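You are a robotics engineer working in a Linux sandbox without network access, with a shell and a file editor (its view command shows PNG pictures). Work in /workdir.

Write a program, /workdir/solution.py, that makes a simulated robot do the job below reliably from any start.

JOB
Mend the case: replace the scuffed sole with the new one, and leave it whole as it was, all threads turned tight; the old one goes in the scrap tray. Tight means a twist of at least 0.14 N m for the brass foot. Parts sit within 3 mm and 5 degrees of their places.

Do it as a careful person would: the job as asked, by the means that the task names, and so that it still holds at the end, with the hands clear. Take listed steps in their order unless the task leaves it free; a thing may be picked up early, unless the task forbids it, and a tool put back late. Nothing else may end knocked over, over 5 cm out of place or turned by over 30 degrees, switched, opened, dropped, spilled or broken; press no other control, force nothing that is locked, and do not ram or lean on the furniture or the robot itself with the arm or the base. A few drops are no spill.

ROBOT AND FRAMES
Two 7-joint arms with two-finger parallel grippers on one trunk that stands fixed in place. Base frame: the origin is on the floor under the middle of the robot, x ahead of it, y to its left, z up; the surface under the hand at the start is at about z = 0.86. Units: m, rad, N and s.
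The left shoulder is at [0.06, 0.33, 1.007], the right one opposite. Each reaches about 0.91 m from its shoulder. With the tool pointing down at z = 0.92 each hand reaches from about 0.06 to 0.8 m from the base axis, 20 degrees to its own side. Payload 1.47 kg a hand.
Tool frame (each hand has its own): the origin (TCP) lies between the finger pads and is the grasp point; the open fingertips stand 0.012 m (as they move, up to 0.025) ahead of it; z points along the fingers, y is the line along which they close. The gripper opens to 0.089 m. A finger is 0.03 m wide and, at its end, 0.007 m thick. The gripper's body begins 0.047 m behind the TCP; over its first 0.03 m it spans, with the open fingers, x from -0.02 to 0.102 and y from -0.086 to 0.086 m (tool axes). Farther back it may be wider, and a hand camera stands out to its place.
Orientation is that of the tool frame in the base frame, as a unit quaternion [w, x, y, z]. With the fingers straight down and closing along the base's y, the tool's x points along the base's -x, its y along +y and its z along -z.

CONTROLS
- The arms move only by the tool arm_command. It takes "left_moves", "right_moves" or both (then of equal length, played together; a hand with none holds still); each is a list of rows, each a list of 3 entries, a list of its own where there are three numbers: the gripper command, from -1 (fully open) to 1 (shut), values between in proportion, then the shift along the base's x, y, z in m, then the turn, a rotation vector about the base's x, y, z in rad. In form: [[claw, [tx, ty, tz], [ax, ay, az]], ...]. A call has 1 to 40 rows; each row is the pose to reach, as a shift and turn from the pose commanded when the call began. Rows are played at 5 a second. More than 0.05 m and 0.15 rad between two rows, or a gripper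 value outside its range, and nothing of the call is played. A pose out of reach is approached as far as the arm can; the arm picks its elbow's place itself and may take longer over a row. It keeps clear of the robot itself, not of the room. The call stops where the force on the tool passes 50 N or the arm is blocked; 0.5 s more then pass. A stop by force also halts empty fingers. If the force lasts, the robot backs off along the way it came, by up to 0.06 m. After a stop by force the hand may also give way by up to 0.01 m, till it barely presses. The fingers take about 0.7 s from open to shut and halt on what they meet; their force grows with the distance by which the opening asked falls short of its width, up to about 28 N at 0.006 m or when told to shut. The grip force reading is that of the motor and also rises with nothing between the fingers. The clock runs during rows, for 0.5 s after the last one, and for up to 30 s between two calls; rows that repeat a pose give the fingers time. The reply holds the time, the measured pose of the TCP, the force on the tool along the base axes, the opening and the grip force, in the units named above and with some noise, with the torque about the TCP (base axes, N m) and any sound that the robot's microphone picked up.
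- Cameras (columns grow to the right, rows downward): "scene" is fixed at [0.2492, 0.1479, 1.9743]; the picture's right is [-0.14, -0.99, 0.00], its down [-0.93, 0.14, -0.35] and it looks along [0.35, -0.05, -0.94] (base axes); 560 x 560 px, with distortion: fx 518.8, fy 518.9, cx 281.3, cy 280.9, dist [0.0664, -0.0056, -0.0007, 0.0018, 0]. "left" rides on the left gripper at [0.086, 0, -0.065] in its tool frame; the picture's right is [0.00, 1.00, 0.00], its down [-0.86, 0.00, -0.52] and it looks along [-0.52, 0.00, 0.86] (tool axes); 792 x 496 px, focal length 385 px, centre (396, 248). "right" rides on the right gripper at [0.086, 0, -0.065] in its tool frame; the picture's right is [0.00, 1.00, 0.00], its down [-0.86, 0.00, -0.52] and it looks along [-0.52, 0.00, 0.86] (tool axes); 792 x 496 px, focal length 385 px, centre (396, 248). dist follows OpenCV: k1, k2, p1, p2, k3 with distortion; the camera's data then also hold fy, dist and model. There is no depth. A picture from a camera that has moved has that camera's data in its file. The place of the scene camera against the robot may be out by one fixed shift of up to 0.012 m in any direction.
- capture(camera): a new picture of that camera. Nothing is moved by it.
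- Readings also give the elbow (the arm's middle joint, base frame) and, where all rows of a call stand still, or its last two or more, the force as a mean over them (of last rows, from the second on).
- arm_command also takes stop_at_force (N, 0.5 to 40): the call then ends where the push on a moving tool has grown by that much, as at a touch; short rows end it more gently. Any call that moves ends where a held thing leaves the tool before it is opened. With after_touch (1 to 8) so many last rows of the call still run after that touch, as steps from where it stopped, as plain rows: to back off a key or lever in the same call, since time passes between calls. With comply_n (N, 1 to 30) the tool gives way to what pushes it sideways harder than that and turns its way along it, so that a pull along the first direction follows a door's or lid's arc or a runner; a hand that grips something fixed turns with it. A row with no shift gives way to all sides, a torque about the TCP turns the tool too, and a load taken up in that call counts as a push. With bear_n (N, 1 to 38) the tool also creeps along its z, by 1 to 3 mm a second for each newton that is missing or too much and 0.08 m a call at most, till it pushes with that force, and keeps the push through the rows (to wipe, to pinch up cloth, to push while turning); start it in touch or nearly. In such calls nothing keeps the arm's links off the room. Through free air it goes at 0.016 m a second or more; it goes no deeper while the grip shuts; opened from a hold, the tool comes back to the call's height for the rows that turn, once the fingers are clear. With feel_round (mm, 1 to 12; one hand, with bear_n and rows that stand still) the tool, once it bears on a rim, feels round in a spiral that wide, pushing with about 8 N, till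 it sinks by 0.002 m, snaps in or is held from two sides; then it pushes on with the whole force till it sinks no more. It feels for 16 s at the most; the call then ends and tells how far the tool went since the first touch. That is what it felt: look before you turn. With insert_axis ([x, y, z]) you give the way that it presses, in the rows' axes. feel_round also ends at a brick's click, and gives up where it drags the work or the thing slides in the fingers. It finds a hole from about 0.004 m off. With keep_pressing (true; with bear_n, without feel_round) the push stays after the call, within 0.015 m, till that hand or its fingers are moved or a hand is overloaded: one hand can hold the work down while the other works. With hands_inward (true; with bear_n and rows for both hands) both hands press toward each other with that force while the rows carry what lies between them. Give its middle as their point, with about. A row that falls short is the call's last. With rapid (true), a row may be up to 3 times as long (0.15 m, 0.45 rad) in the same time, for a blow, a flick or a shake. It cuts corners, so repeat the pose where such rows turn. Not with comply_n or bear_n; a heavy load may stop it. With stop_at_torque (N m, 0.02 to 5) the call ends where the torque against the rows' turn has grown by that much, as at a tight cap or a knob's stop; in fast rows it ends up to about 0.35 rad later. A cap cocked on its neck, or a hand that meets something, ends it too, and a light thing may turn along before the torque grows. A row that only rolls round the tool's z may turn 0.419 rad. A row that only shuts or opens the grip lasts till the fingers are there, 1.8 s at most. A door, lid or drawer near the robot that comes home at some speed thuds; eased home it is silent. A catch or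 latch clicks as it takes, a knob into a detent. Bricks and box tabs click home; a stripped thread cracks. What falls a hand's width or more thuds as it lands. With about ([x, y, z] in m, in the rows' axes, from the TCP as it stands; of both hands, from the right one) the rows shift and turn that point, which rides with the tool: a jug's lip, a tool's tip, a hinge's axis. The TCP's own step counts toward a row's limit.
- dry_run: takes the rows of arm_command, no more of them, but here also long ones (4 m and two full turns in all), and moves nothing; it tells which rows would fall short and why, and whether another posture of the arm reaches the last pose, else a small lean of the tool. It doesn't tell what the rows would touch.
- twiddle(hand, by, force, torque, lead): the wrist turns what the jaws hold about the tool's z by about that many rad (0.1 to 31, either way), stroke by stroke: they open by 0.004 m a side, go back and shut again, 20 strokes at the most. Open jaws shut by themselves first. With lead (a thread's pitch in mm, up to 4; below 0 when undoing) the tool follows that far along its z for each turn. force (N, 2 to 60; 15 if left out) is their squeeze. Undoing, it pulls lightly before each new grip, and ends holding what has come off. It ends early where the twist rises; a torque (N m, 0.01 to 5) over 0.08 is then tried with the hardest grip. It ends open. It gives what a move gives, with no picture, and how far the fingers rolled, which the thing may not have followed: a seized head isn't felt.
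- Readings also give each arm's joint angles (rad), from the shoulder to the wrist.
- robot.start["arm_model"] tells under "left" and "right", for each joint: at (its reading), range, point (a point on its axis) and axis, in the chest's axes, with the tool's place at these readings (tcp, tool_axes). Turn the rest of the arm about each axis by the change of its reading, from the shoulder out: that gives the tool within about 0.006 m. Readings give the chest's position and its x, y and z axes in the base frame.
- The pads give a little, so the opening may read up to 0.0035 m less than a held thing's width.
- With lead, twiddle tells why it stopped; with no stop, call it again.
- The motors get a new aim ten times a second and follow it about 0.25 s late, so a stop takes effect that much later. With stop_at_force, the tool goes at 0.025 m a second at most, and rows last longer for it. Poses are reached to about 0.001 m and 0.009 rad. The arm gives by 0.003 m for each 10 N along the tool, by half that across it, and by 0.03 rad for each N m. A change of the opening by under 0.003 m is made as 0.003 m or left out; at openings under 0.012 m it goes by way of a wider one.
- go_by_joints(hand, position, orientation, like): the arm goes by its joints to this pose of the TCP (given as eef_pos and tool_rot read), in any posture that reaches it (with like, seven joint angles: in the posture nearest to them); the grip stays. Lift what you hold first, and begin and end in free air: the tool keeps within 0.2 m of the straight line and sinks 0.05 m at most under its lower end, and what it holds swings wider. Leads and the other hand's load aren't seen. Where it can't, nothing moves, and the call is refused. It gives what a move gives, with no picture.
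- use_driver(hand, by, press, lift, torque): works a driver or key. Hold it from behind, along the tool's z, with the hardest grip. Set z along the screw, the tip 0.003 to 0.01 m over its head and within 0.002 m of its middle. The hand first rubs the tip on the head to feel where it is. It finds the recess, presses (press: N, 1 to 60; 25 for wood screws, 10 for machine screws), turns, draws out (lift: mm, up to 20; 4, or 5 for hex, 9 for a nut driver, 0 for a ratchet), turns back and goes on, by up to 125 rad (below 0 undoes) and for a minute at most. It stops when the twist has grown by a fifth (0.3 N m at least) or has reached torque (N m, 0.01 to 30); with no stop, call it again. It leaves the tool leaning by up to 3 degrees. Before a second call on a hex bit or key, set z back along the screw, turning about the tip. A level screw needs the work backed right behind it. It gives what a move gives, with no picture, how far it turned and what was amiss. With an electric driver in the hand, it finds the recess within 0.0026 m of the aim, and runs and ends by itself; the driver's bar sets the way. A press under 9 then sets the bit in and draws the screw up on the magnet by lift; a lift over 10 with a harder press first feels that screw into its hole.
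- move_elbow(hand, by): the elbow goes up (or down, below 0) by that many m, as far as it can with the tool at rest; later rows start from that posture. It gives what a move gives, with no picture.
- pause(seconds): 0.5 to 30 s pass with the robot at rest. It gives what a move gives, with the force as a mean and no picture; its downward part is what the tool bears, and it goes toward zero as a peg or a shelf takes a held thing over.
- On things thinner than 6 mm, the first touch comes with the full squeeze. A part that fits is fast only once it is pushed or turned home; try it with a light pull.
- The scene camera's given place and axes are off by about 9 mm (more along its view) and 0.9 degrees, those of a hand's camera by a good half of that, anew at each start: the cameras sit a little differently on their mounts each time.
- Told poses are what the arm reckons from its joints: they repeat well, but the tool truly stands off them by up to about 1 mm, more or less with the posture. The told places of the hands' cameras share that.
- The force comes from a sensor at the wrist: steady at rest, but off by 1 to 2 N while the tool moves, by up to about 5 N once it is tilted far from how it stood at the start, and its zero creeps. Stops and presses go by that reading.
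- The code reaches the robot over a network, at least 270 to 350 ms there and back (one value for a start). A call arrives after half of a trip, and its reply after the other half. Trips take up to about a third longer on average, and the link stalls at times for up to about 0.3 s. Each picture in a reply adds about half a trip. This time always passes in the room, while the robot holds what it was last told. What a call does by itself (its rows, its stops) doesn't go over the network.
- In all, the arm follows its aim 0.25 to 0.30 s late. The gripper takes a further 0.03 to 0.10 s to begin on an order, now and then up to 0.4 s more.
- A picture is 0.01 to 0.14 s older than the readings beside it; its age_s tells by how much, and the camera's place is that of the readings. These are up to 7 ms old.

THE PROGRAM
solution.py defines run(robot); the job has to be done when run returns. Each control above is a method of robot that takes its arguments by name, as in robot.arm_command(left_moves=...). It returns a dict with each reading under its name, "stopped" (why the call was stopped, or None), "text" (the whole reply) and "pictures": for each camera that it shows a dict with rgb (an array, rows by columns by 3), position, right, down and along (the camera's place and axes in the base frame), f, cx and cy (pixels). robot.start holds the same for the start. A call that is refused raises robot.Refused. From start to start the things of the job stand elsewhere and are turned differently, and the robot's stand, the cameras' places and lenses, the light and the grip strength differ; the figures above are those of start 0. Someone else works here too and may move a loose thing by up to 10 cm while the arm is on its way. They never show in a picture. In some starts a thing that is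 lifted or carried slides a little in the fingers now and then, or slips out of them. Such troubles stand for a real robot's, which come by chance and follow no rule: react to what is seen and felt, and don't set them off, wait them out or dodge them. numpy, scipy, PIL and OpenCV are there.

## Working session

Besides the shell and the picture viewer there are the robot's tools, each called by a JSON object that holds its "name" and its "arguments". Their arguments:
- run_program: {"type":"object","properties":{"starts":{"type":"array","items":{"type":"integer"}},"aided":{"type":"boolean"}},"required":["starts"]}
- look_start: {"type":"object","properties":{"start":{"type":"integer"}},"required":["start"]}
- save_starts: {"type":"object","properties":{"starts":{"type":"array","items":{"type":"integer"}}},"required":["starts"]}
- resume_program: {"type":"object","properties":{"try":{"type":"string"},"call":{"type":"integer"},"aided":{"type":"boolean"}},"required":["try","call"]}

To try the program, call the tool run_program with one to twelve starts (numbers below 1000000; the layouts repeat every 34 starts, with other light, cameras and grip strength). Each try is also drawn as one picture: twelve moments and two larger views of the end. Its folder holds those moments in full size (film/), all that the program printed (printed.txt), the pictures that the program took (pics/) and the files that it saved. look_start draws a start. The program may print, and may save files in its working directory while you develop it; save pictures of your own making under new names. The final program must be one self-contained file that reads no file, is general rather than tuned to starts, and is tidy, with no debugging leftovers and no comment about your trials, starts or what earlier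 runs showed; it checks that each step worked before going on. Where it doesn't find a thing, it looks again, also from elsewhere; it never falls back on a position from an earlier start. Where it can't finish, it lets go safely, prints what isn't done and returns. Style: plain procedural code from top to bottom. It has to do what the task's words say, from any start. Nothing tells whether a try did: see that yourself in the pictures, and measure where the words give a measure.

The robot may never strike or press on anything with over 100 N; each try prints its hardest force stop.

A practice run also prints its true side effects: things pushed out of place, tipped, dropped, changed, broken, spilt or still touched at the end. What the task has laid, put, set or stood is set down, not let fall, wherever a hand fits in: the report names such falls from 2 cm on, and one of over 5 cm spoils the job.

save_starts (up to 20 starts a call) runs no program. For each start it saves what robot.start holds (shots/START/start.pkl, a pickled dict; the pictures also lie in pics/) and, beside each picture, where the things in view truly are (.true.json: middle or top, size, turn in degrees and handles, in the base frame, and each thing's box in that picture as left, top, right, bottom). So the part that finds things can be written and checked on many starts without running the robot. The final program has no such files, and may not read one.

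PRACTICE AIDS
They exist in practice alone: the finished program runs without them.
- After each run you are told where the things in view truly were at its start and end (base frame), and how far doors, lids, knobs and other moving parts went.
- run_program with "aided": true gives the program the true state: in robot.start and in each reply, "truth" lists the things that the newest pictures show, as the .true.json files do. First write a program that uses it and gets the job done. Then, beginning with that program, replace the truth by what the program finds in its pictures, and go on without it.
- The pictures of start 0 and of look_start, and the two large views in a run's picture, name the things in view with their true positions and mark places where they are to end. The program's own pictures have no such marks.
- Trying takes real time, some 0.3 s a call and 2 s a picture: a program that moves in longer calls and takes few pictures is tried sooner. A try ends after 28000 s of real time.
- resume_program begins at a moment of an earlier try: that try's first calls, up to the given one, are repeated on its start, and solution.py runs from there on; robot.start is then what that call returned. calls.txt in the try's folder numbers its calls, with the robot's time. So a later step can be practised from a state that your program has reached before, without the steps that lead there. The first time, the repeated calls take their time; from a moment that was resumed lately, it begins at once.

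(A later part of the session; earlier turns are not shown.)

```bash
cd /workdir && cat build.sh && wc -l src/*.py && cat src/a_head.py src/b_see.py
```

```text
cd /workdir && cat src/a_head.py src/b_see.py src/c_move.py src/d_job.py src/dbg.py $@ > solution.py && python -c "import solution" && rm -f log.txt
   75 src/a_head.py
  359 src/b_see.py
  154 src/c_move.py
  653 src/d_job.py
   46 src/dbg.py
   32 src/x1.py
   44 src/x_collect.py
 1363 total
"""Replace the scuffed sole of the case: feet off, rim off, soles swapped, rim on, feet tight."""
import cv2
import numpy as np
from scipy.optimize import least_squares
from scipy.spatial.transform import Rotation

# Sizes of the parts, in metres.
TABLE = 0.86
CASE_TOP = TABLE + 0.100
SOLE_TOP = CASE_TOP + 0.005
RIM_TOP = SOLE_TOP + 0.007
STUD_TOP = CASE_TOP + 0.020
BOARD_TOP = TABLE + 0.008
TRAY_FLOOR = TABLE + 0.003
HALF = np.array([0.103, 0.0605])
WINDOW = np.array([0.0879, 0.038])
CASE_HALF = np.array([0.112, 0.07])
TRAY_HALF = np.array([0.135, 0.095])
STUDS = np.array([[0.082, 0.0475, 0], [-0.082, -0.0475, 0], [-0.082, 0.0475, 0], [0.082, -0.0475, 0]])
BAR = 0.0492
GRIP_WIDTH = 0.022
PITCH = 0.001

UP = np.array([0.0, 0.0, 1.0])
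DOWN = np.diag([1.0, -1.0, -1.0])

state = {}


class Stuck(Exception):
    """A step that did not work out, however it was tried."""


def turn(vector):
    return Rotation.from_rotvec(vector).as_matrix()


def about_z(angle):
    return turn([0, 0, angle])


def wrap(angle, period=2 * np.pi):
    return (angle + period / 2) % period - period / 2


def heading(vector):
    return np.arctan2(vector[1], vector[0])


def at_height(point, z):
    return np.array([point[0], point[1], z])


def apart(a, b):
    return np.hypot(a[0] - b[0], a[1] - b[1])


def compose(outer, inner):
    return outer[0] + outer[1] @ inner[0], outer[1] @ inner[1]


def inverse(pose):
    return -pose[1].T @ pose[0], pose[1].T


def yaw_of(pose):
    return heading(pose[1][:, 0])


def level(pose, z, like=None):
    """The pose laid flat at a height; of its two ways round, the one nearer to another pose's."""
    yaw = yaw_of(pose) if like is None else yaw_of(like) + wrap(yaw_of(pose) - yaw_of(like), np.pi)
    return at_height(pose[0], z), about_z(yaw)


# ---------------------------------------------------------------- shapes
# A shape is a list of edge points, each with the cross-section of its edge, the way out of the
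# material, and whether the material is brighter (1) or darker (-1) than what is seen beyond it.

def outline(half, corner, section, at=(0, 0, 0), hole=False, shade=0, step=0.004):
    """A rounded rectangle or circle; section holds (inset, height) pairs, the top edge first."""
    points, normals = [], []
    for quarter, signs in enumerate(([1, 1], [-1, 1], [-1, -1], [1, -1])):
        centre = np.multiply(signs, np.subtract(half, corner))
        count = 0 if corner < 0.002 else max(4, int(corner * 1.6 / step))
        for angle in (quarter + (np.arange(count) + 0.5) / max(count, 1)) * np.pi / 2:
            normals.append([np.cos(angle), np.sin(angle)])
            points.append(centre + corner * np.array(normals[-1]))
        normal = np.array([-np.sin(quarter * np.pi / 2), np.cos(quarter * np.pi / 2)])
        along = np.array([-normal[1], normal[0]])
        length = -2 * centre @ along
        count = int(length / step + 1e-6)
        for s in (np.arange(count) + 0.5) / max(count, 1):
            normals.append(normal)
            points.append(centre + corner * normal + s * length * along)
    points = np.pad(points, ((0, 0), (0, 1))) + at
    out = np.pad(normals, ((0, 0), (0, 1))) * (-1 if hole else 1)
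    section = np.array((section * 8)[:8])
    cut = points[:, None] - out[:, None] * section[:, :1] + UP * section[:, 1:]
    return {"cut": cut, "out": out, "shade": np.full(len(out), shade)}


def joined(*shapes):
    return {key: np.concatenate([shape[key] for shape in shapes]) for key in shapes[0]}


def circles(radius, section, **options):
    return joined(*[outline((radius, radius), radius, section, at=stud, **options) for stud in STUDS])


def eased(height, inset):
    return [(inset, height), (inset / 4, height - 0.0005), (0, height - 0.001), (0, 0.001), (inset / 2, 0)]


PANEL = outline((0.0951, 0.0526), 0, [(0, 0)], shade=1)
RIM_EDGES = joined(outline(HALF, 0.012, eased(0.007, 0.0008), shade=-1),
                   outline(WINDOW, 0.004, eased(0.007, 0.0003), hole=True, shade=-1))
RIM = joined(RIM_EDGES, circles(0.0036, [(0, 0.007)], hole=True))
SOLE_EDGES = outline(HALF, 0.012, eased(0.005, 0.0008))
SOLE = joined(SOLE_EDGES, circles(0.0036, [(0, 0.005)], hole=True))
TRAY = outline((0.1335, 0.0935), 0.012, [(0.001, 0.03), (0, 0.028), (0.004, 0)], shade=-1, step=0.008)
FOOT = outline((0.011, 0.011), 0.011, [(0.003, 0.0148), (0.001, 0.013), (0, 0.0105), (0, 0.001), (0.0005, 0)], step=0.0015)


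def stud_end():
    """What shows of a stud above the rim to a camera on its +x side."""
    rings = [outline((0.003, 0.003), 0.003, section, shade=1, step=0.0006) for section in
             [[(0.0006, 0.02), (0, 0.0194)]] + [[(0, z)] for z in np.linspace(0.0145, 0.0185, 6)]]
    keep = [rings[0]["out"][:, 0] < 0] + [abs(ring["out"][:, 0]) < 0.12 for ring in rings[1:]]
    return joined(*[{key: values[kept] for key, values in ring.items()} for ring, kept in zip(rings, keep)])


STUD = stud_end()

# How far a fitted pose may be off, in place (m) and turn (rad).
LEVEL = (0.01, 0.01, 1e-5, 1e-4, 1e-4, 0.1)
LOOSE = (0.01, 0.01, 0.004, 0.02, 0.02, 0.1)
IN_HAND = (0.004, 0.004, 0.003, 0.06, 0.06, 0.1)


# ---------------------------------------------------------------- pictures

def make_view(picture, correction, tool, gap):
    """A picture with its corrected camera and a mask of what the hand does not hide."""
    axes = np.array([picture["right"], picture["down"], picture["along"]]).T
    view = {"rgb": cv2.GaussianBlur(np.asarray(picture["rgb"], np.float32), (0, 0), 0.7),
            "told": (np.array(picture["position"]), axes), "f": picture["f"],
            "centre": np.array([picture["cx"], picture["cy"]]), "tool": tool}
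    view = corrected(view, correction)
    tip = 0.027 - 1.8 * gap ** 2
    clear = np.ones(view["rgb"].shape[:2], np.uint8)
    for side in (-1, 1):
        for outer, end in ((0.010, tip), (0.016, tip - 0.024), (0.028, tip - 0.04)):
            blank(clear, view, box(tool, (-0.017, 0.017), side * (gap / 2 + np.array([-0.002, outer])), (end, -0.045)))
    view["clear"] = clear
    return view


def corrected(view, correction):
    position, axes = view["told"]
    return dict(view, eye=position + axes @ correction[:3], axes=axes @ turn(correction[3:]))


def blank(mask, view, corners):
    hull = cv2.convexHull(np.clip(project(view, corners), -5000, 5000).astype(np.int32))
    cv2.fillConvexPoly(mask, hull, 0)


def project(view, points):
    local = (points - view["eye"]) @ view["axes"]
    return view["centre"] + view["f"] * local[..., :2] / np.maximum(local[..., 2:], 1e-3)


def on_plane(view, pixels, z):
    rays = np.c_[(pixels - view["centre"]) / view["f"], np.ones(len(pixels))] @ view["axes"].T
    return view["eye"] + rays * (z - view["eye"][2]) / rays[:, 2:]


def sample(image, pixels):
    pixels = np.clip(pixels, -9999, 9999).astype(np.float32)
    if pixels.ndim == 2:
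        return sample(image, pixels[None])[0]
    return cv2.remap(image, pixels[..., 0], pixels[..., 1], cv2.INTER_LINEAR)


def plane_grid(centre, half, step, yaw=0.0):
    """Points of a level plane; columns run along its x and rows along its y."""
    x, y = (step * np.arange(-round(h / step), round(h / step) + 1) for h in half)
    return np.stack([*np.meshgrid(x, y), np.zeros((len(y), len(x)))], -1) @ about_z(yaw).T + centre


CELL = 0.005
MAP = plane_grid(np.array([0.5, 0.1, TABLE]), (0.4, 0.7), CELL)


def from_above(view, grid):
    pixels = project(view, grid)
    return sample(view["rgb"], pixels), sample(view["clear"].astype(np.float32), pixels) > 0.99


def colour_at(view, points):
    """The median colour at these points, or None where too few of them are in sight."""
    colours, seen = from_above(view, points[None])
    return np.median(colours[seen], axis=0) + 1 if seen.mean() > 0.25 else None


# ---------------------------------------------------------------- finding shapes

def guesses(view, shape, centre, reach, yaws, step, count=4):
    """The likeliest level poses of a shape round a point, by the directions of the picture's edges."""
    top = shape["cut"][:, 0]
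    size = int(np.linalg.norm(top[:, :2], axis=1).max() / step) + 2
    span = reach + size * step
    grid = plane_grid(centre + UP * top[0, 2], (span, span), step)
    image, seen = from_above(view, grid)
    image = cv2.GaussianBlur(np.log(image + 12), (0, 0), 0.8)
    image = image - 0.6 * image.mean(-1, keepdims=True)
    slope = cv2.Sobel(image, -1, 1, 0, scale=0.125) + 1j * cv2.Sobel(image, -1, 0, 1, scale=0.125)
    field = (slope ** 2).sum(-1) * cv2.erode(seen.astype(np.uint8), np.ones((7, 7)))
    field = field / (abs(field) + 0.025 ** 2)
    field = cv2.GaussianBlur(np.dstack([field.real, field.imag]).astype(np.float32), (0, 0), 1.0)
    scores = []
    for yaw in yaws:
        cells = np.round((top @ about_z(yaw).T)[:, :2] / step).astype(int) + size
        angles = 2 * (heading(shape["out"].T) + yaw)
        pattern = np.zeros((2 * size + 1, 2 * size + 1, 2), np.float32)
        np.add.at(pattern, (cells[:, 1], cells[:, 0]), np.c_[np.cos(angles), np.sin(angles)])
        scores.append(cv2.matchTemplate(field, pattern, cv2.TM_CCORR))
    best, which = np.max(scores, 0), np.argmax(scores, 0)
    poses = []
    for _ in range(count):
        row, column = np.unravel_index(best.argmax(), best.shape)
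        poses.append((at_height(grid[row + size, column + size], centre[2]), about_z(yaws[which[row, column]])))
        cv2.circle(best, (int(column), int(row)), 4, -1e9, -1)
    return poses


def edges_near(view, shape, pose, reach):
    """For each edge point in sight: its place, the picture's normal there, and the offset to the edge."""
    cut = pose[0] + shape["cut"] @ pose[1].T
    out = shape["out"] @ pose[1].T
    pixels = project(view, cut)
    along = project(view, cut[:, 0] + 1e-4 * np.cross(pose[1][:, 2], out)) - pixels[:, 0]
    along /= np.linalg.norm(along, axis=1, keepdims=True) + 1e-12
    normal = along[:, ::-1] * [1, -1]
    normal *= np.sign(((project(view, cut[:, 0] + 1e-4 * out) - pixels[:, 0]) * normal).sum(1))[:, None]
    index = np.arange(len(cut))
    outermost = (pixels * normal[:, None]).sum(-1).argmax(1)
    points, pixels = cut[index, outermost], pixels[index, outermost]
    offsets = np.arange(-reach - 2, reach + 2.1, 0.5)
    lines = pixels[:, None] + offsets[:, None] * normal[:, None]
    seen = sample(view["clear"].astype(np.float32), lines) > 0.99
    colours = sum(sample(view["rgb"], lines + s * along[:, None]) for s in (-1.5, 0, 1.5)) / 3
    change = colours[:, 4:] - colours[:, :-4]
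    level = (colours[:, 4:] + colours[:, :-4]).mean(-1) / 2 + 25
    strength = np.linalg.norm(change, axis=-1) * (seen[:, 4:] & seen[:, :-4])
    strength *= change.mean(-1) * shape["shade"][:, None] <= 0
    offsets = offsets[2:-2]
    peak = (strength[:, 1:-1] >= strength[:, 2:]) & (strength[:, 1:-1] > strength[:, :-2])
    merit = peak * (np.sqrt(strength / level) * np.exp(-0.5 * (offsets / reach) ** 2))[:, 1:-1]
    k = merit.argmax(1) + 1
    before, here, after = (strength[index, k + d] for d in (-1, 0, 1))
    offset = offsets[k] + 0.25 * (before - after) / np.minimum(before + after - 2 * here, -1e-6)
    in_sight = seen[:, len(offsets) // 2 - 2:len(offsets) // 2 + 7].all(1)
    found = in_sight & (merit.max(1) > 0) & (here / level[index, k] > 0.06)
    return points, normal, offset, found, in_sight


def fit(view, shape, pose, slack=LEVEL, reaches=(10, 6, 4, 3, 2, 2)):
    """Snap a pose to the picture's edges; slack tells how far it may be off in place and turn.

    Returns the pose, the share of the edge points in sight that lie on an edge, and the share in sight."""
    place, axes = pose
    moved = np.zeros(6)
    for reach in reaches:
        points, normal, offset, found, _ = edges_near(view, shape, (place, axes), reach)
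        rate = np.stack([((project(view, points + 1e-5 * e) - project(view, points)) * normal).sum(1) / 1e-5
                         for e in np.eye(3)], 1)
        rate = np.c_[rate, np.cross(points - place, rate)][found]
        step = np.zeros(6)
        for scale in (0.5, 0.3, 0.2, 0.15):
            weight = 0.25 / (1 + ((offset[found] - rate @ step) / max(0.5, scale * reach)) ** 2) ** 1.5
            prior = 1 / np.square(slack)
            step = np.linalg.solve(rate.T @ (rate * weight[:, None]) + np.diag(prior),
                                   rate.T @ (weight * offset[found]) - prior * moved)
        moved += step
        place, axes = place + step[:3], turn(step[3:]) @ axes
    _, _, offset, found, in_sight = edges_near(view, shape, (place, axes), 3)
    return (place, axes), (found & (abs(offset) < 1.3)).sum() / max(in_sight.sum(), 1), in_sight.mean()


def locate(view, shape, centre, reach, accept=None, yaws=np.radians(np.arange(0, 180, 3))):
    """The pose of a shape that lies about level near a point and its score, or (None, 0)."""
    best = None, 0
    for guess in guesses(view, shape, centre, reach, yaws, 0.002 if reach < 0.2 else 0.003):
        pose, on_edge, in_sight = fit(view, shape, guess, LOOSE, (14, 10, 8, 6, 4, 3, 2, 2))
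        if on_edge > 0.55 and in_sight > 0.45 and on_edge * in_sight > best[1] and (not accept or accept(view, pose)):
            best = pose, on_edge * in_sight
    return best


def stud_near(view, place):
    """Where the stud that should stand at this place on the case truly is, or None."""
    axes = about_z(heading(view["eye"] - place))
    fits = [fit(view, STUD, (place + [x, y, 0], axes), (0.001, 0.001, 1e-5, 1e-4, 1e-4, 1e-4), (5, 4, 3, 2, 2))
            for x in (0, -0.0014, 0.0014) for y in (0, -0.0014, 0.0014)]
    (found, _), on_edge, in_sight = max(fits, key=lambda result: result[1] * result[2])
    note("stud", np.round((found - place)[:2] * 1000, 2), round(on_edge, 2), round(in_sight, 2))
    return found if on_edge * in_sight > 0.7 else None


def table_colour(view):
    """The colour of the bare table in this picture."""
    image, seen = from_above(view, plane_grid(np.array([0.55, 0.1, TABLE]), (0.25, 0.55), 0.005))
    colours = image[seen] + 1
    woody = (colours[:, 0] > 1.2 * colours[:, 2]) & (colours[:, 0] < 1.55 * colours[:, 1]) & (colours[:, 1] > 60)
    return np.median(colours[woody], axis=0) if woody.sum() > 30 else None


def patch(pose, xs, ys, z):
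    return pose[0] + np.array([[x, y, z] for x in xs for y in ys]) @ pose[1].T


def is_rim(view, pose):
    bars = colour_at(view, patch(pose, np.linspace(-0.06, 0.06, 9), (-BAR, BAR), 0.007))
    window = colour_at(view, patch(pose, np.linspace(-0.07, 0.07, 9), (-0.02, 0, 0.02), 0))
    return bars is not None and window is not None and bars[0] < 0.75 * window[0] and bars[0] < 1.5 * bars[2]


def is_sole(view, pose):
    border = colour_at(view, patch(pose, np.linspace(-0.06, 0.06, 9), (-BAR, BAR), 0.005))
    return border is not None and border[0] > 1.3 * border[2] and border[0] < 1.9 * border[1]


def is_loose_sole(view, pose):
    """A sole whose holes show dark."""
    around = np.linspace(-0.001, 0.001, 3)
    holes = [[colour_at(view, patch(pose, x + size * around, y + size * around, 0.005)) for size in (1, 7)]
             for x, y, _ in STUDS]
    dark = [hole.sum() < 0.85 * ring.sum() for hole, ring in holes if hole is not None and ring is not None]
    return is_sole(view, pose) and sum(dark) >= max(2, len(dark) - 1)


def is_tray(view, pose):
    wall = colour_at(view, patch(pose, np.linspace(-0.1, 0.1, 9), (-0.085, 0.085), 0.02))
    return wall is not None and wall[0] > 1.6 * wall[1]


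def hiding(view, pieces):
    """The view without what lies behind these convex pieces."""
    clear = view["clear"].copy()
    for piece in pieces:
        blank(clear, view, piece)
    return dict(view, clear=clear)


def box(pose, xs, ys, zs):
    return np.concatenate([patch(pose, xs, ys, z) for z in zs])


def brass_spots(view, wood, centre, half, yaw=0.0):
    """Where brass things of a foot's size are on a level plane, the clearest first."""
    grid = plane_grid(centre, half, 0.001, yaw)
    image, seen = from_above(view, grid)
    ratio = (image + 4) / wood
    brass = seen & (ratio[..., 2] < 0.66 * ratio[..., 1]) & (ratio[..., 1] > 0.68 * ratio[..., 0])
    disc = cv2.getStructuringElement(cv2.MORPH_ELLIPSE, (23, 23)).astype(np.float32)
    share = cv2.filter2D(brass.astype(np.float32), -1, disc / disc.sum(), borderType=cv2.BORDER_CONSTANT)
    wider = cv2.boxFilter(brass.astype(np.float32), -1, (45, 45), borderType=cv2.BORDER_CONSTANT)
    share = cv2.GaussianBlur(share, (0, 0), 2) * (wider < 0.55)
    spots = []
    while share.max() > 0.42 and len(spots) < 8:
        row, column = np.unravel_index(share.argmax(), share.shape)
        spots.append(grid[row, column])
        cv2.circle(share, (int(column), int(row)), 20, 0, -1)
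    return spots


def bare_table(views):
    """Which points of the map most pictures show as bare table."""
    votes = np.zeros(MAP.shape[:2])
    for view in views:
        image, seen = from_above(view, MAP)
        wood = table_colour(view)
        if wood is not None:
            ratio = np.log((image + 1) / wood)
            alike = (abs(np.diff(ratio)) < [0.11, 0.19]).all(-1) & (abs(ratio.mean(-1) + 0.05) < 0.6)
            votes += seen * (alike * 2 - 1)
    _, parts = cv2.connectedComponents(cv2.medianBlur((votes > 0).astype(np.uint8), 5), connectivity=4)
    return (parts == 1 + np.bincount(parts.ravel(), minlength=2)[1:].argmax()).astype(np.uint8)


def scuff_correction(views, pose):
    """How the camera sits on its mount, from where the views agree on the old sole's scuff marks."""
    step, patch = 0.0004, 16
    grid = plane_grid(at_height(pose[0], SOLE_TOP), (0.115, 0.07), step, heading(pose[1][:, 0]))
    local = abs((grid - pose[0]) @ pose[1])
    inside = ((local[..., 0] < 0.07) & (local[..., 0] > 0.021) & (local[..., 1] < 0.028)).astype(np.uint8)
    correction = np.zeros(6)
    for reach in (55, 8, 4):
        views = [corrected(view, correction) for view in views]
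        images = [cv2.GaussianBlur(from_above(view, grid)[0].mean(-1), (0, 0), 0.8) for view in views]
        marks = cv2.goodFeaturesToTrack(images[0], 60, 0.02, 8, mask=inside, blockSize=9)
        sightings = []
        for mark, (x, y) in enumerate([] if marks is None else marks.reshape(-1, 2).astype(int)):
            template = images[0][y - patch:y + patch + 1, x - patch:x + patch + 1]
            for number, image in enumerate(images):
                wide = patch + reach
                match = cv2.matchTemplate(image[y - wide:y + wide + 1, x - wide:x + wide + 1], template,
                                          cv2.TM_CCOEFF_NORMED)
                row, column = np.unravel_index(match.argmax(), match.shape)
                if match[row, column] > 0.8 and 0 < min(row, column) and max(row, column) < 2 * reach:
                    shift = [index - reach + 0.5 * (a - c) / min(a + c - 2 * b, -1e-6) for index, (a, b, c) in
                             ((column, match[row, column - 1:column + 2]), (row, match[row - 1:row + 2, column]))]
                    point = grid[y, x] + step * pose[1][:, :2] @ shift
                    sightings.append((mark, number, *project(views[number], point)))
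        if len(sightings) < 10 * len(views):
            return None
        sightings = np.array(sightings)
        mark, number = sightings[:, :2].astype(int).T

        def disagreement(trial):
            points = np.zeros((len(sightings), 3))
            for n, view in enumerate(views):
                points[number == n] = on_plane(corrected(view, trial), sightings[number == n, 2:], SOLE_TOP)
            means = np.stack([np.bincount(mark, p) / np.maximum(np.bincount(mark), 1) for p in points.T], 1)
            return np.r_[(points - means[mark])[:, :2].ravel() / 0.0003, trial[:3] / 0.005, trial[3:] / 0.01]

        result = least_squares(disagreement, correction, loss="cauchy", x_scale=0.001)
        correction = result.x
    agreed = np.bincount(number, abs(result.fun[:-6]).reshape(-1, 2).max(1) < 2, len(views))
    return correction if agreed.min() >= 5 else None
```

```bash
cd /workdir && cat src/c_move.py src/dbg.py
```

```text
# ---------------------------------------------------------------- moving
# A hand "faces" the way that its camera stands out; its roll is mid-range facing away from the shoulder.

SHOULDER = {"left": np.array([0.06, 0.33, 1.007]), "right": np.array([0.06, -0.33, 1.007])}
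WRIST_BACK = 0.286
WRIST_REACH = 0.70
OPEN = 0.089
SHUT = 0.0
TRAVEL = TABLE + 0.19


def call(name, **arguments):
    reply = getattr(state["robot"], name)(**arguments)
    if "left_eef_pos" in reply:
        state["reading"] = reply
    if "hand" in arguments:
        state["aim"][arguments["hand"]] = tool(arguments["hand"])
    return reply


def reading(hand, name):
    return np.array(state["reading"][f"{hand}_{name}"])


def tool(hand):
    return reading(hand, "eef_pos"), Rotation.from_quat(np.roll(reading(hand, "tool_rot"), -1)).as_matrix()


def wrist_roll(hand):
    return reading(hand, "joint angles")[6] * (1 if hand == "left" else -1)


def outward(hand, place):
    return heading(place - SHOULDER[hand])


def facing_out(hand, place, facing):
    """Of a direction and its opposite, the one that points more away from the shoulder."""
    return outward(hand, place) + wrap(facing - outward(hand, place), np.pi)


def tool_axes(facing, lean=(0, 0, 0)):
    return turn(lean) @ about_z(facing) @ DOWN


def facing_and_lean(axes):
    sine = np.cross(-UP, axes[:, 2])
    lean = sine / np.sinc(np.arcsin(np.linalg.norm(sine)) / np.pi)
    return heading((turn(-lean) @ axes)[:, 0]), lean


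def within_reach(hand, place, axes):
    """These axes, leant outward as far as the arm needs it to reach the place."""
    across = about_z(outward(hand, place))[:, 1]
    for lean in np.arange(0, 0.7, 0.02):
        leant = turn(-lean * across) @ axes
        if np.linalg.norm(place - WRIST_BACK * leant[:, 2] - SHOULDER[hand]) <= WRIST_REACH:
            break
    return leant


def play(hand, steps, gap=None, **options):
    """Play (shift, turn) rows with one hand, at this opening or at the last one."""
    if gap is not None:
        state["gap"][hand] = gap
    claw = float(np.clip(1 - 2 * state["gap"][hand] / OPEN, -1, 1))
    rows = [[claw, [float(v) for v in shift], [float(v) for v in rotation]] for shift, rotation in steps]
    reply = call("arm_command", **{f"{hand}_moves": rows}, **options)
    # Rows count from the commanded pose, which the readings only scatter round.
    place, axes = state["aim"][hand][0] + steps[-1][0], turn(steps[-1][1]) @ state["aim"][hand][1]
    off, twist = tool(hand)[0] - place, Rotation.from_matrix(tool(hand)[1] @ axes.T).as_rotvec()
    note("aim off", np.round(off * 1000, 1), np.round(np.degrees(twist), 1))
    share = 1 if reply["stopped"] or "bear_n" in options or np.linalg.norm(off) > 0.004 or np.linalg.norm(twist) > 0.04 else 0.2
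    state["aim"][hand] = place + share * off, turn(share * twist) @ axes
    return reply


def move(hand, place, axes=None, gap=None, step=0.04, turn_step=0.13, **options):
    """Go straight to a pose, turning the way round that the wrist's roll allows."""
    here, here_axes = state["aim"][hand]
    facing, lean = facing_and_lean(here_axes)
    new_facing, new_lean = facing_and_lean(here_axes if axes is None else axes)
    swing = wrap(new_facing - facing)
    rolled = wrist_roll(hand) + swing - wrap(outward(hand, place) - outward(hand, here))
    swing += wrap(rolled) - rolled
    count = int(max(np.linalg.norm(place - here) / step, (abs(swing) + np.linalg.norm(new_lean - lean)) / turn_step)) + 1
    steps = []
    for s in np.arange(1, min(count, 39) + 1) / count:
        between = tool_axes(facing + s * swing, lean + s * (new_lean - lean))
        steps.append((s * (place - here), Rotation.from_matrix(between @ here_axes.T).as_rotvec()))
    reply = play(hand, steps + steps[-1:], gap, **options)
    if count > 39 and not reply["stopped"]:
        return move(hand, place, axes, gap, step, turn_step, **options)
    return reply


def fly(hand, place, axes, gap=None):
    """Move through free air, leaning where the place is far; briskly with an empty hand."""
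    pace = {} if state["gap"][hand] == SHUT else {"step": 0.08, "turn_step": 0.33, "rapid": True}
    for _ in range(2):
        move(hand, place, within_reach(hand, place, axes), gap, **pace)
        if np.linalg.norm(tool(hand)[0] - place) < 0.01:
            return
    raise Stuck(f"the {hand} hand did not get to {np.round(place, 2)}")


def travel(hand, place, axes, gap=None):
    """Go to a place over the top of everything on the table."""
    here, here_axes = tool(hand)
    if here[2] < TRAVEL - 0.015:
        fly(hand, at_height(here, TRAVEL), here_axes)
    fly(hand, at_height(place, max(place[2], TRAVEL)), axes, gap)
    if place[2] < TRAVEL:
        fly(hand, place, axes)


def shift(hand, by, gap=None, step=0.02, **options):
    count = int(np.linalg.norm(by) / step) + 1
    return play(hand, [(by * min(row / count, 1), (0, 0, 0)) for row in range(1, count + 2)], gap, **options)


def set_gap(hand, gap):
    shift(hand, np.zeros(3), gap)


def lower(hand, z, force=4.0, beyond=0.008):
    """Go down till the tool touches, as it should at height z; returns how much higher that was."""
    start = tool(hand)[0][2]
    heights = [*np.arange(start, z + 0.005, -0.005)[1:], *np.arange(min(start, z + 0.005), z - beyond, -0.0015)[1:]]
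    if len(heights) > 40:
        shift(hand, UP * (z + 0.08 - start))
        return lower(hand, z, force, beyond)
    if heights:
        play(hand, [(UP * (height - start), (0, 0, 0)) for height in heights], stop_at_force=force)
    return tool(hand)[0][2] - z


def roll(hand, angle, rise=0.0, gap=None, **options):
    """Roll the tool about its own axis, anticlockwise from above, starting gently."""
    axis = -state["aim"][hand][1][:, 2]
    done = np.cumsum(np.minimum(0.1 * np.arange(1, 41), 0.41))
    shares = [*(done[done < abs(angle)] / abs(angle)), 1]
    return play(hand, [(axis * rise * share, axis * angle * share) for share in shares], gap, **options)


def holds(hand):
    return state["gap"][hand] == SHUT and abs(reading(hand, "finger_gap") - GRIP_WIDTH) < 0.004


def look(hand):
    picture = call("capture", camera=hand)["pictures"][hand]
    return make_view(picture, state["correction"][hand], tool(hand), reading(hand, "finger_gap"))




# ---- practice only
import pickle as _pk, time as _tm
_log = open("log.txt", "w", buffering=1)
_n = [0]
def note(*a):
    print("    ", *a, file=_log)
_call = call
def call(name, **k):
    t = _tm.time()
    r = _call(name, **k)
    _n[0] += 1
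    if "truth" in r: state["truth"] = r["truth"]
    if name != "capture" and "left_eef_pos" in r:
        h = k.get("hand") or ("left" if "left_moves" in k else "right" if "right_moves" in k else "left")
        p, R = tool(h); f, l = facing_and_lean(R)
        rows = k.get(h + "_moves")
        txt = "|".join(x for x in r["text"].split("\n") if x and not x.startswith(("left_", "right_", "chest", "clock", "stopped", "truth", "left joints", "right joints")))
        print("#%d t=%.1f %s %s %s%s -> p=%s f=%.2f l=%.2f F=%s T=%s gap=%.4f gf=%.0f j7=%.2f %s %s" % (_n[0], r["clock"], h[0], name if not rows else "%dr" % len(rows),
              "" if not rows else "[%.2f %s %s]" % (rows[-1][0], np.round(np.array(rows[-1][1]) * 1000, 1), ' '.join('%.1f' % x for x in np.degrees(rows[-1][2]))),
              {a[-6:]: b for a, b in k.items() if "moves" not in a and a not in ("hand", "rapid")} or "", np.round(p * 1000, 1), np.degrees(f), np.degrees(np.linalg.norm(l)),
              r[h + "_ft_force"], r[h + "_torque"], r[h + "_finger_gap"], r[h + "_grasp_force"], r[h + "_joint angles"][6], r["stopped"] or "", txt[:300]), file=_log)
    return r
_look = look
def look(hand):
    import sys
    v = _look(hand)
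    who = "<".join(sys._getframe(i).f_code.co_name for i in (1, 2, 3))
    _pk.dump({"hand": hand, "tool": v["tool"], "gap": float(reading(hand, "finger_gap")), "fix": state["correction"][hand], "wood": state.get("wood"), "case": state.get("case"), "grip": state.get("grip"), "who": who,
              "truth": state.get("truth"), "state": {a: b for a, b in state.items() if a not in ("robot", "reading", "truth", "bare")}}, open("v%03d.pk" % _n[0], "wb"))
    if "bare" in state and "bare saved" not in globals(): globals()["bare saved"] = _pk.dump(state["bare"], open("bare.pk", "wb"))
    print("#%d look %s %s" % (_n[0], hand, who), file=_log)
    return v

def _wrap(name):
    f = globals()[name]
    def g(*a, **k):
        print(">>", name, file=_log)
        r = f(*a, **k)
        if state.get("truth") is not None:
            print("<<", name, r if isinstance(r, (bool, np.bool_)) else "", "; ".join("%s %s %s/%s" % (x["name"].split()[-1] if "sole" not in x["name"] else x["name"][:3], " ".join("%d" % round(1000 * v) for v in x["centre"]), int(x["yaw"]), x.get("tilt")) for x in state["truth"] if "centre" in x and not x["name"].startswith("repair")), file=_log)
        return r
    globals()[name] = g
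for _f in "slide_case unscrew park_foot pick_rim pick_sole put_down fit_over_studs pick_foot start_foot tighten calibrate".split():
    if _f in globals(): _wrap(_f)
```

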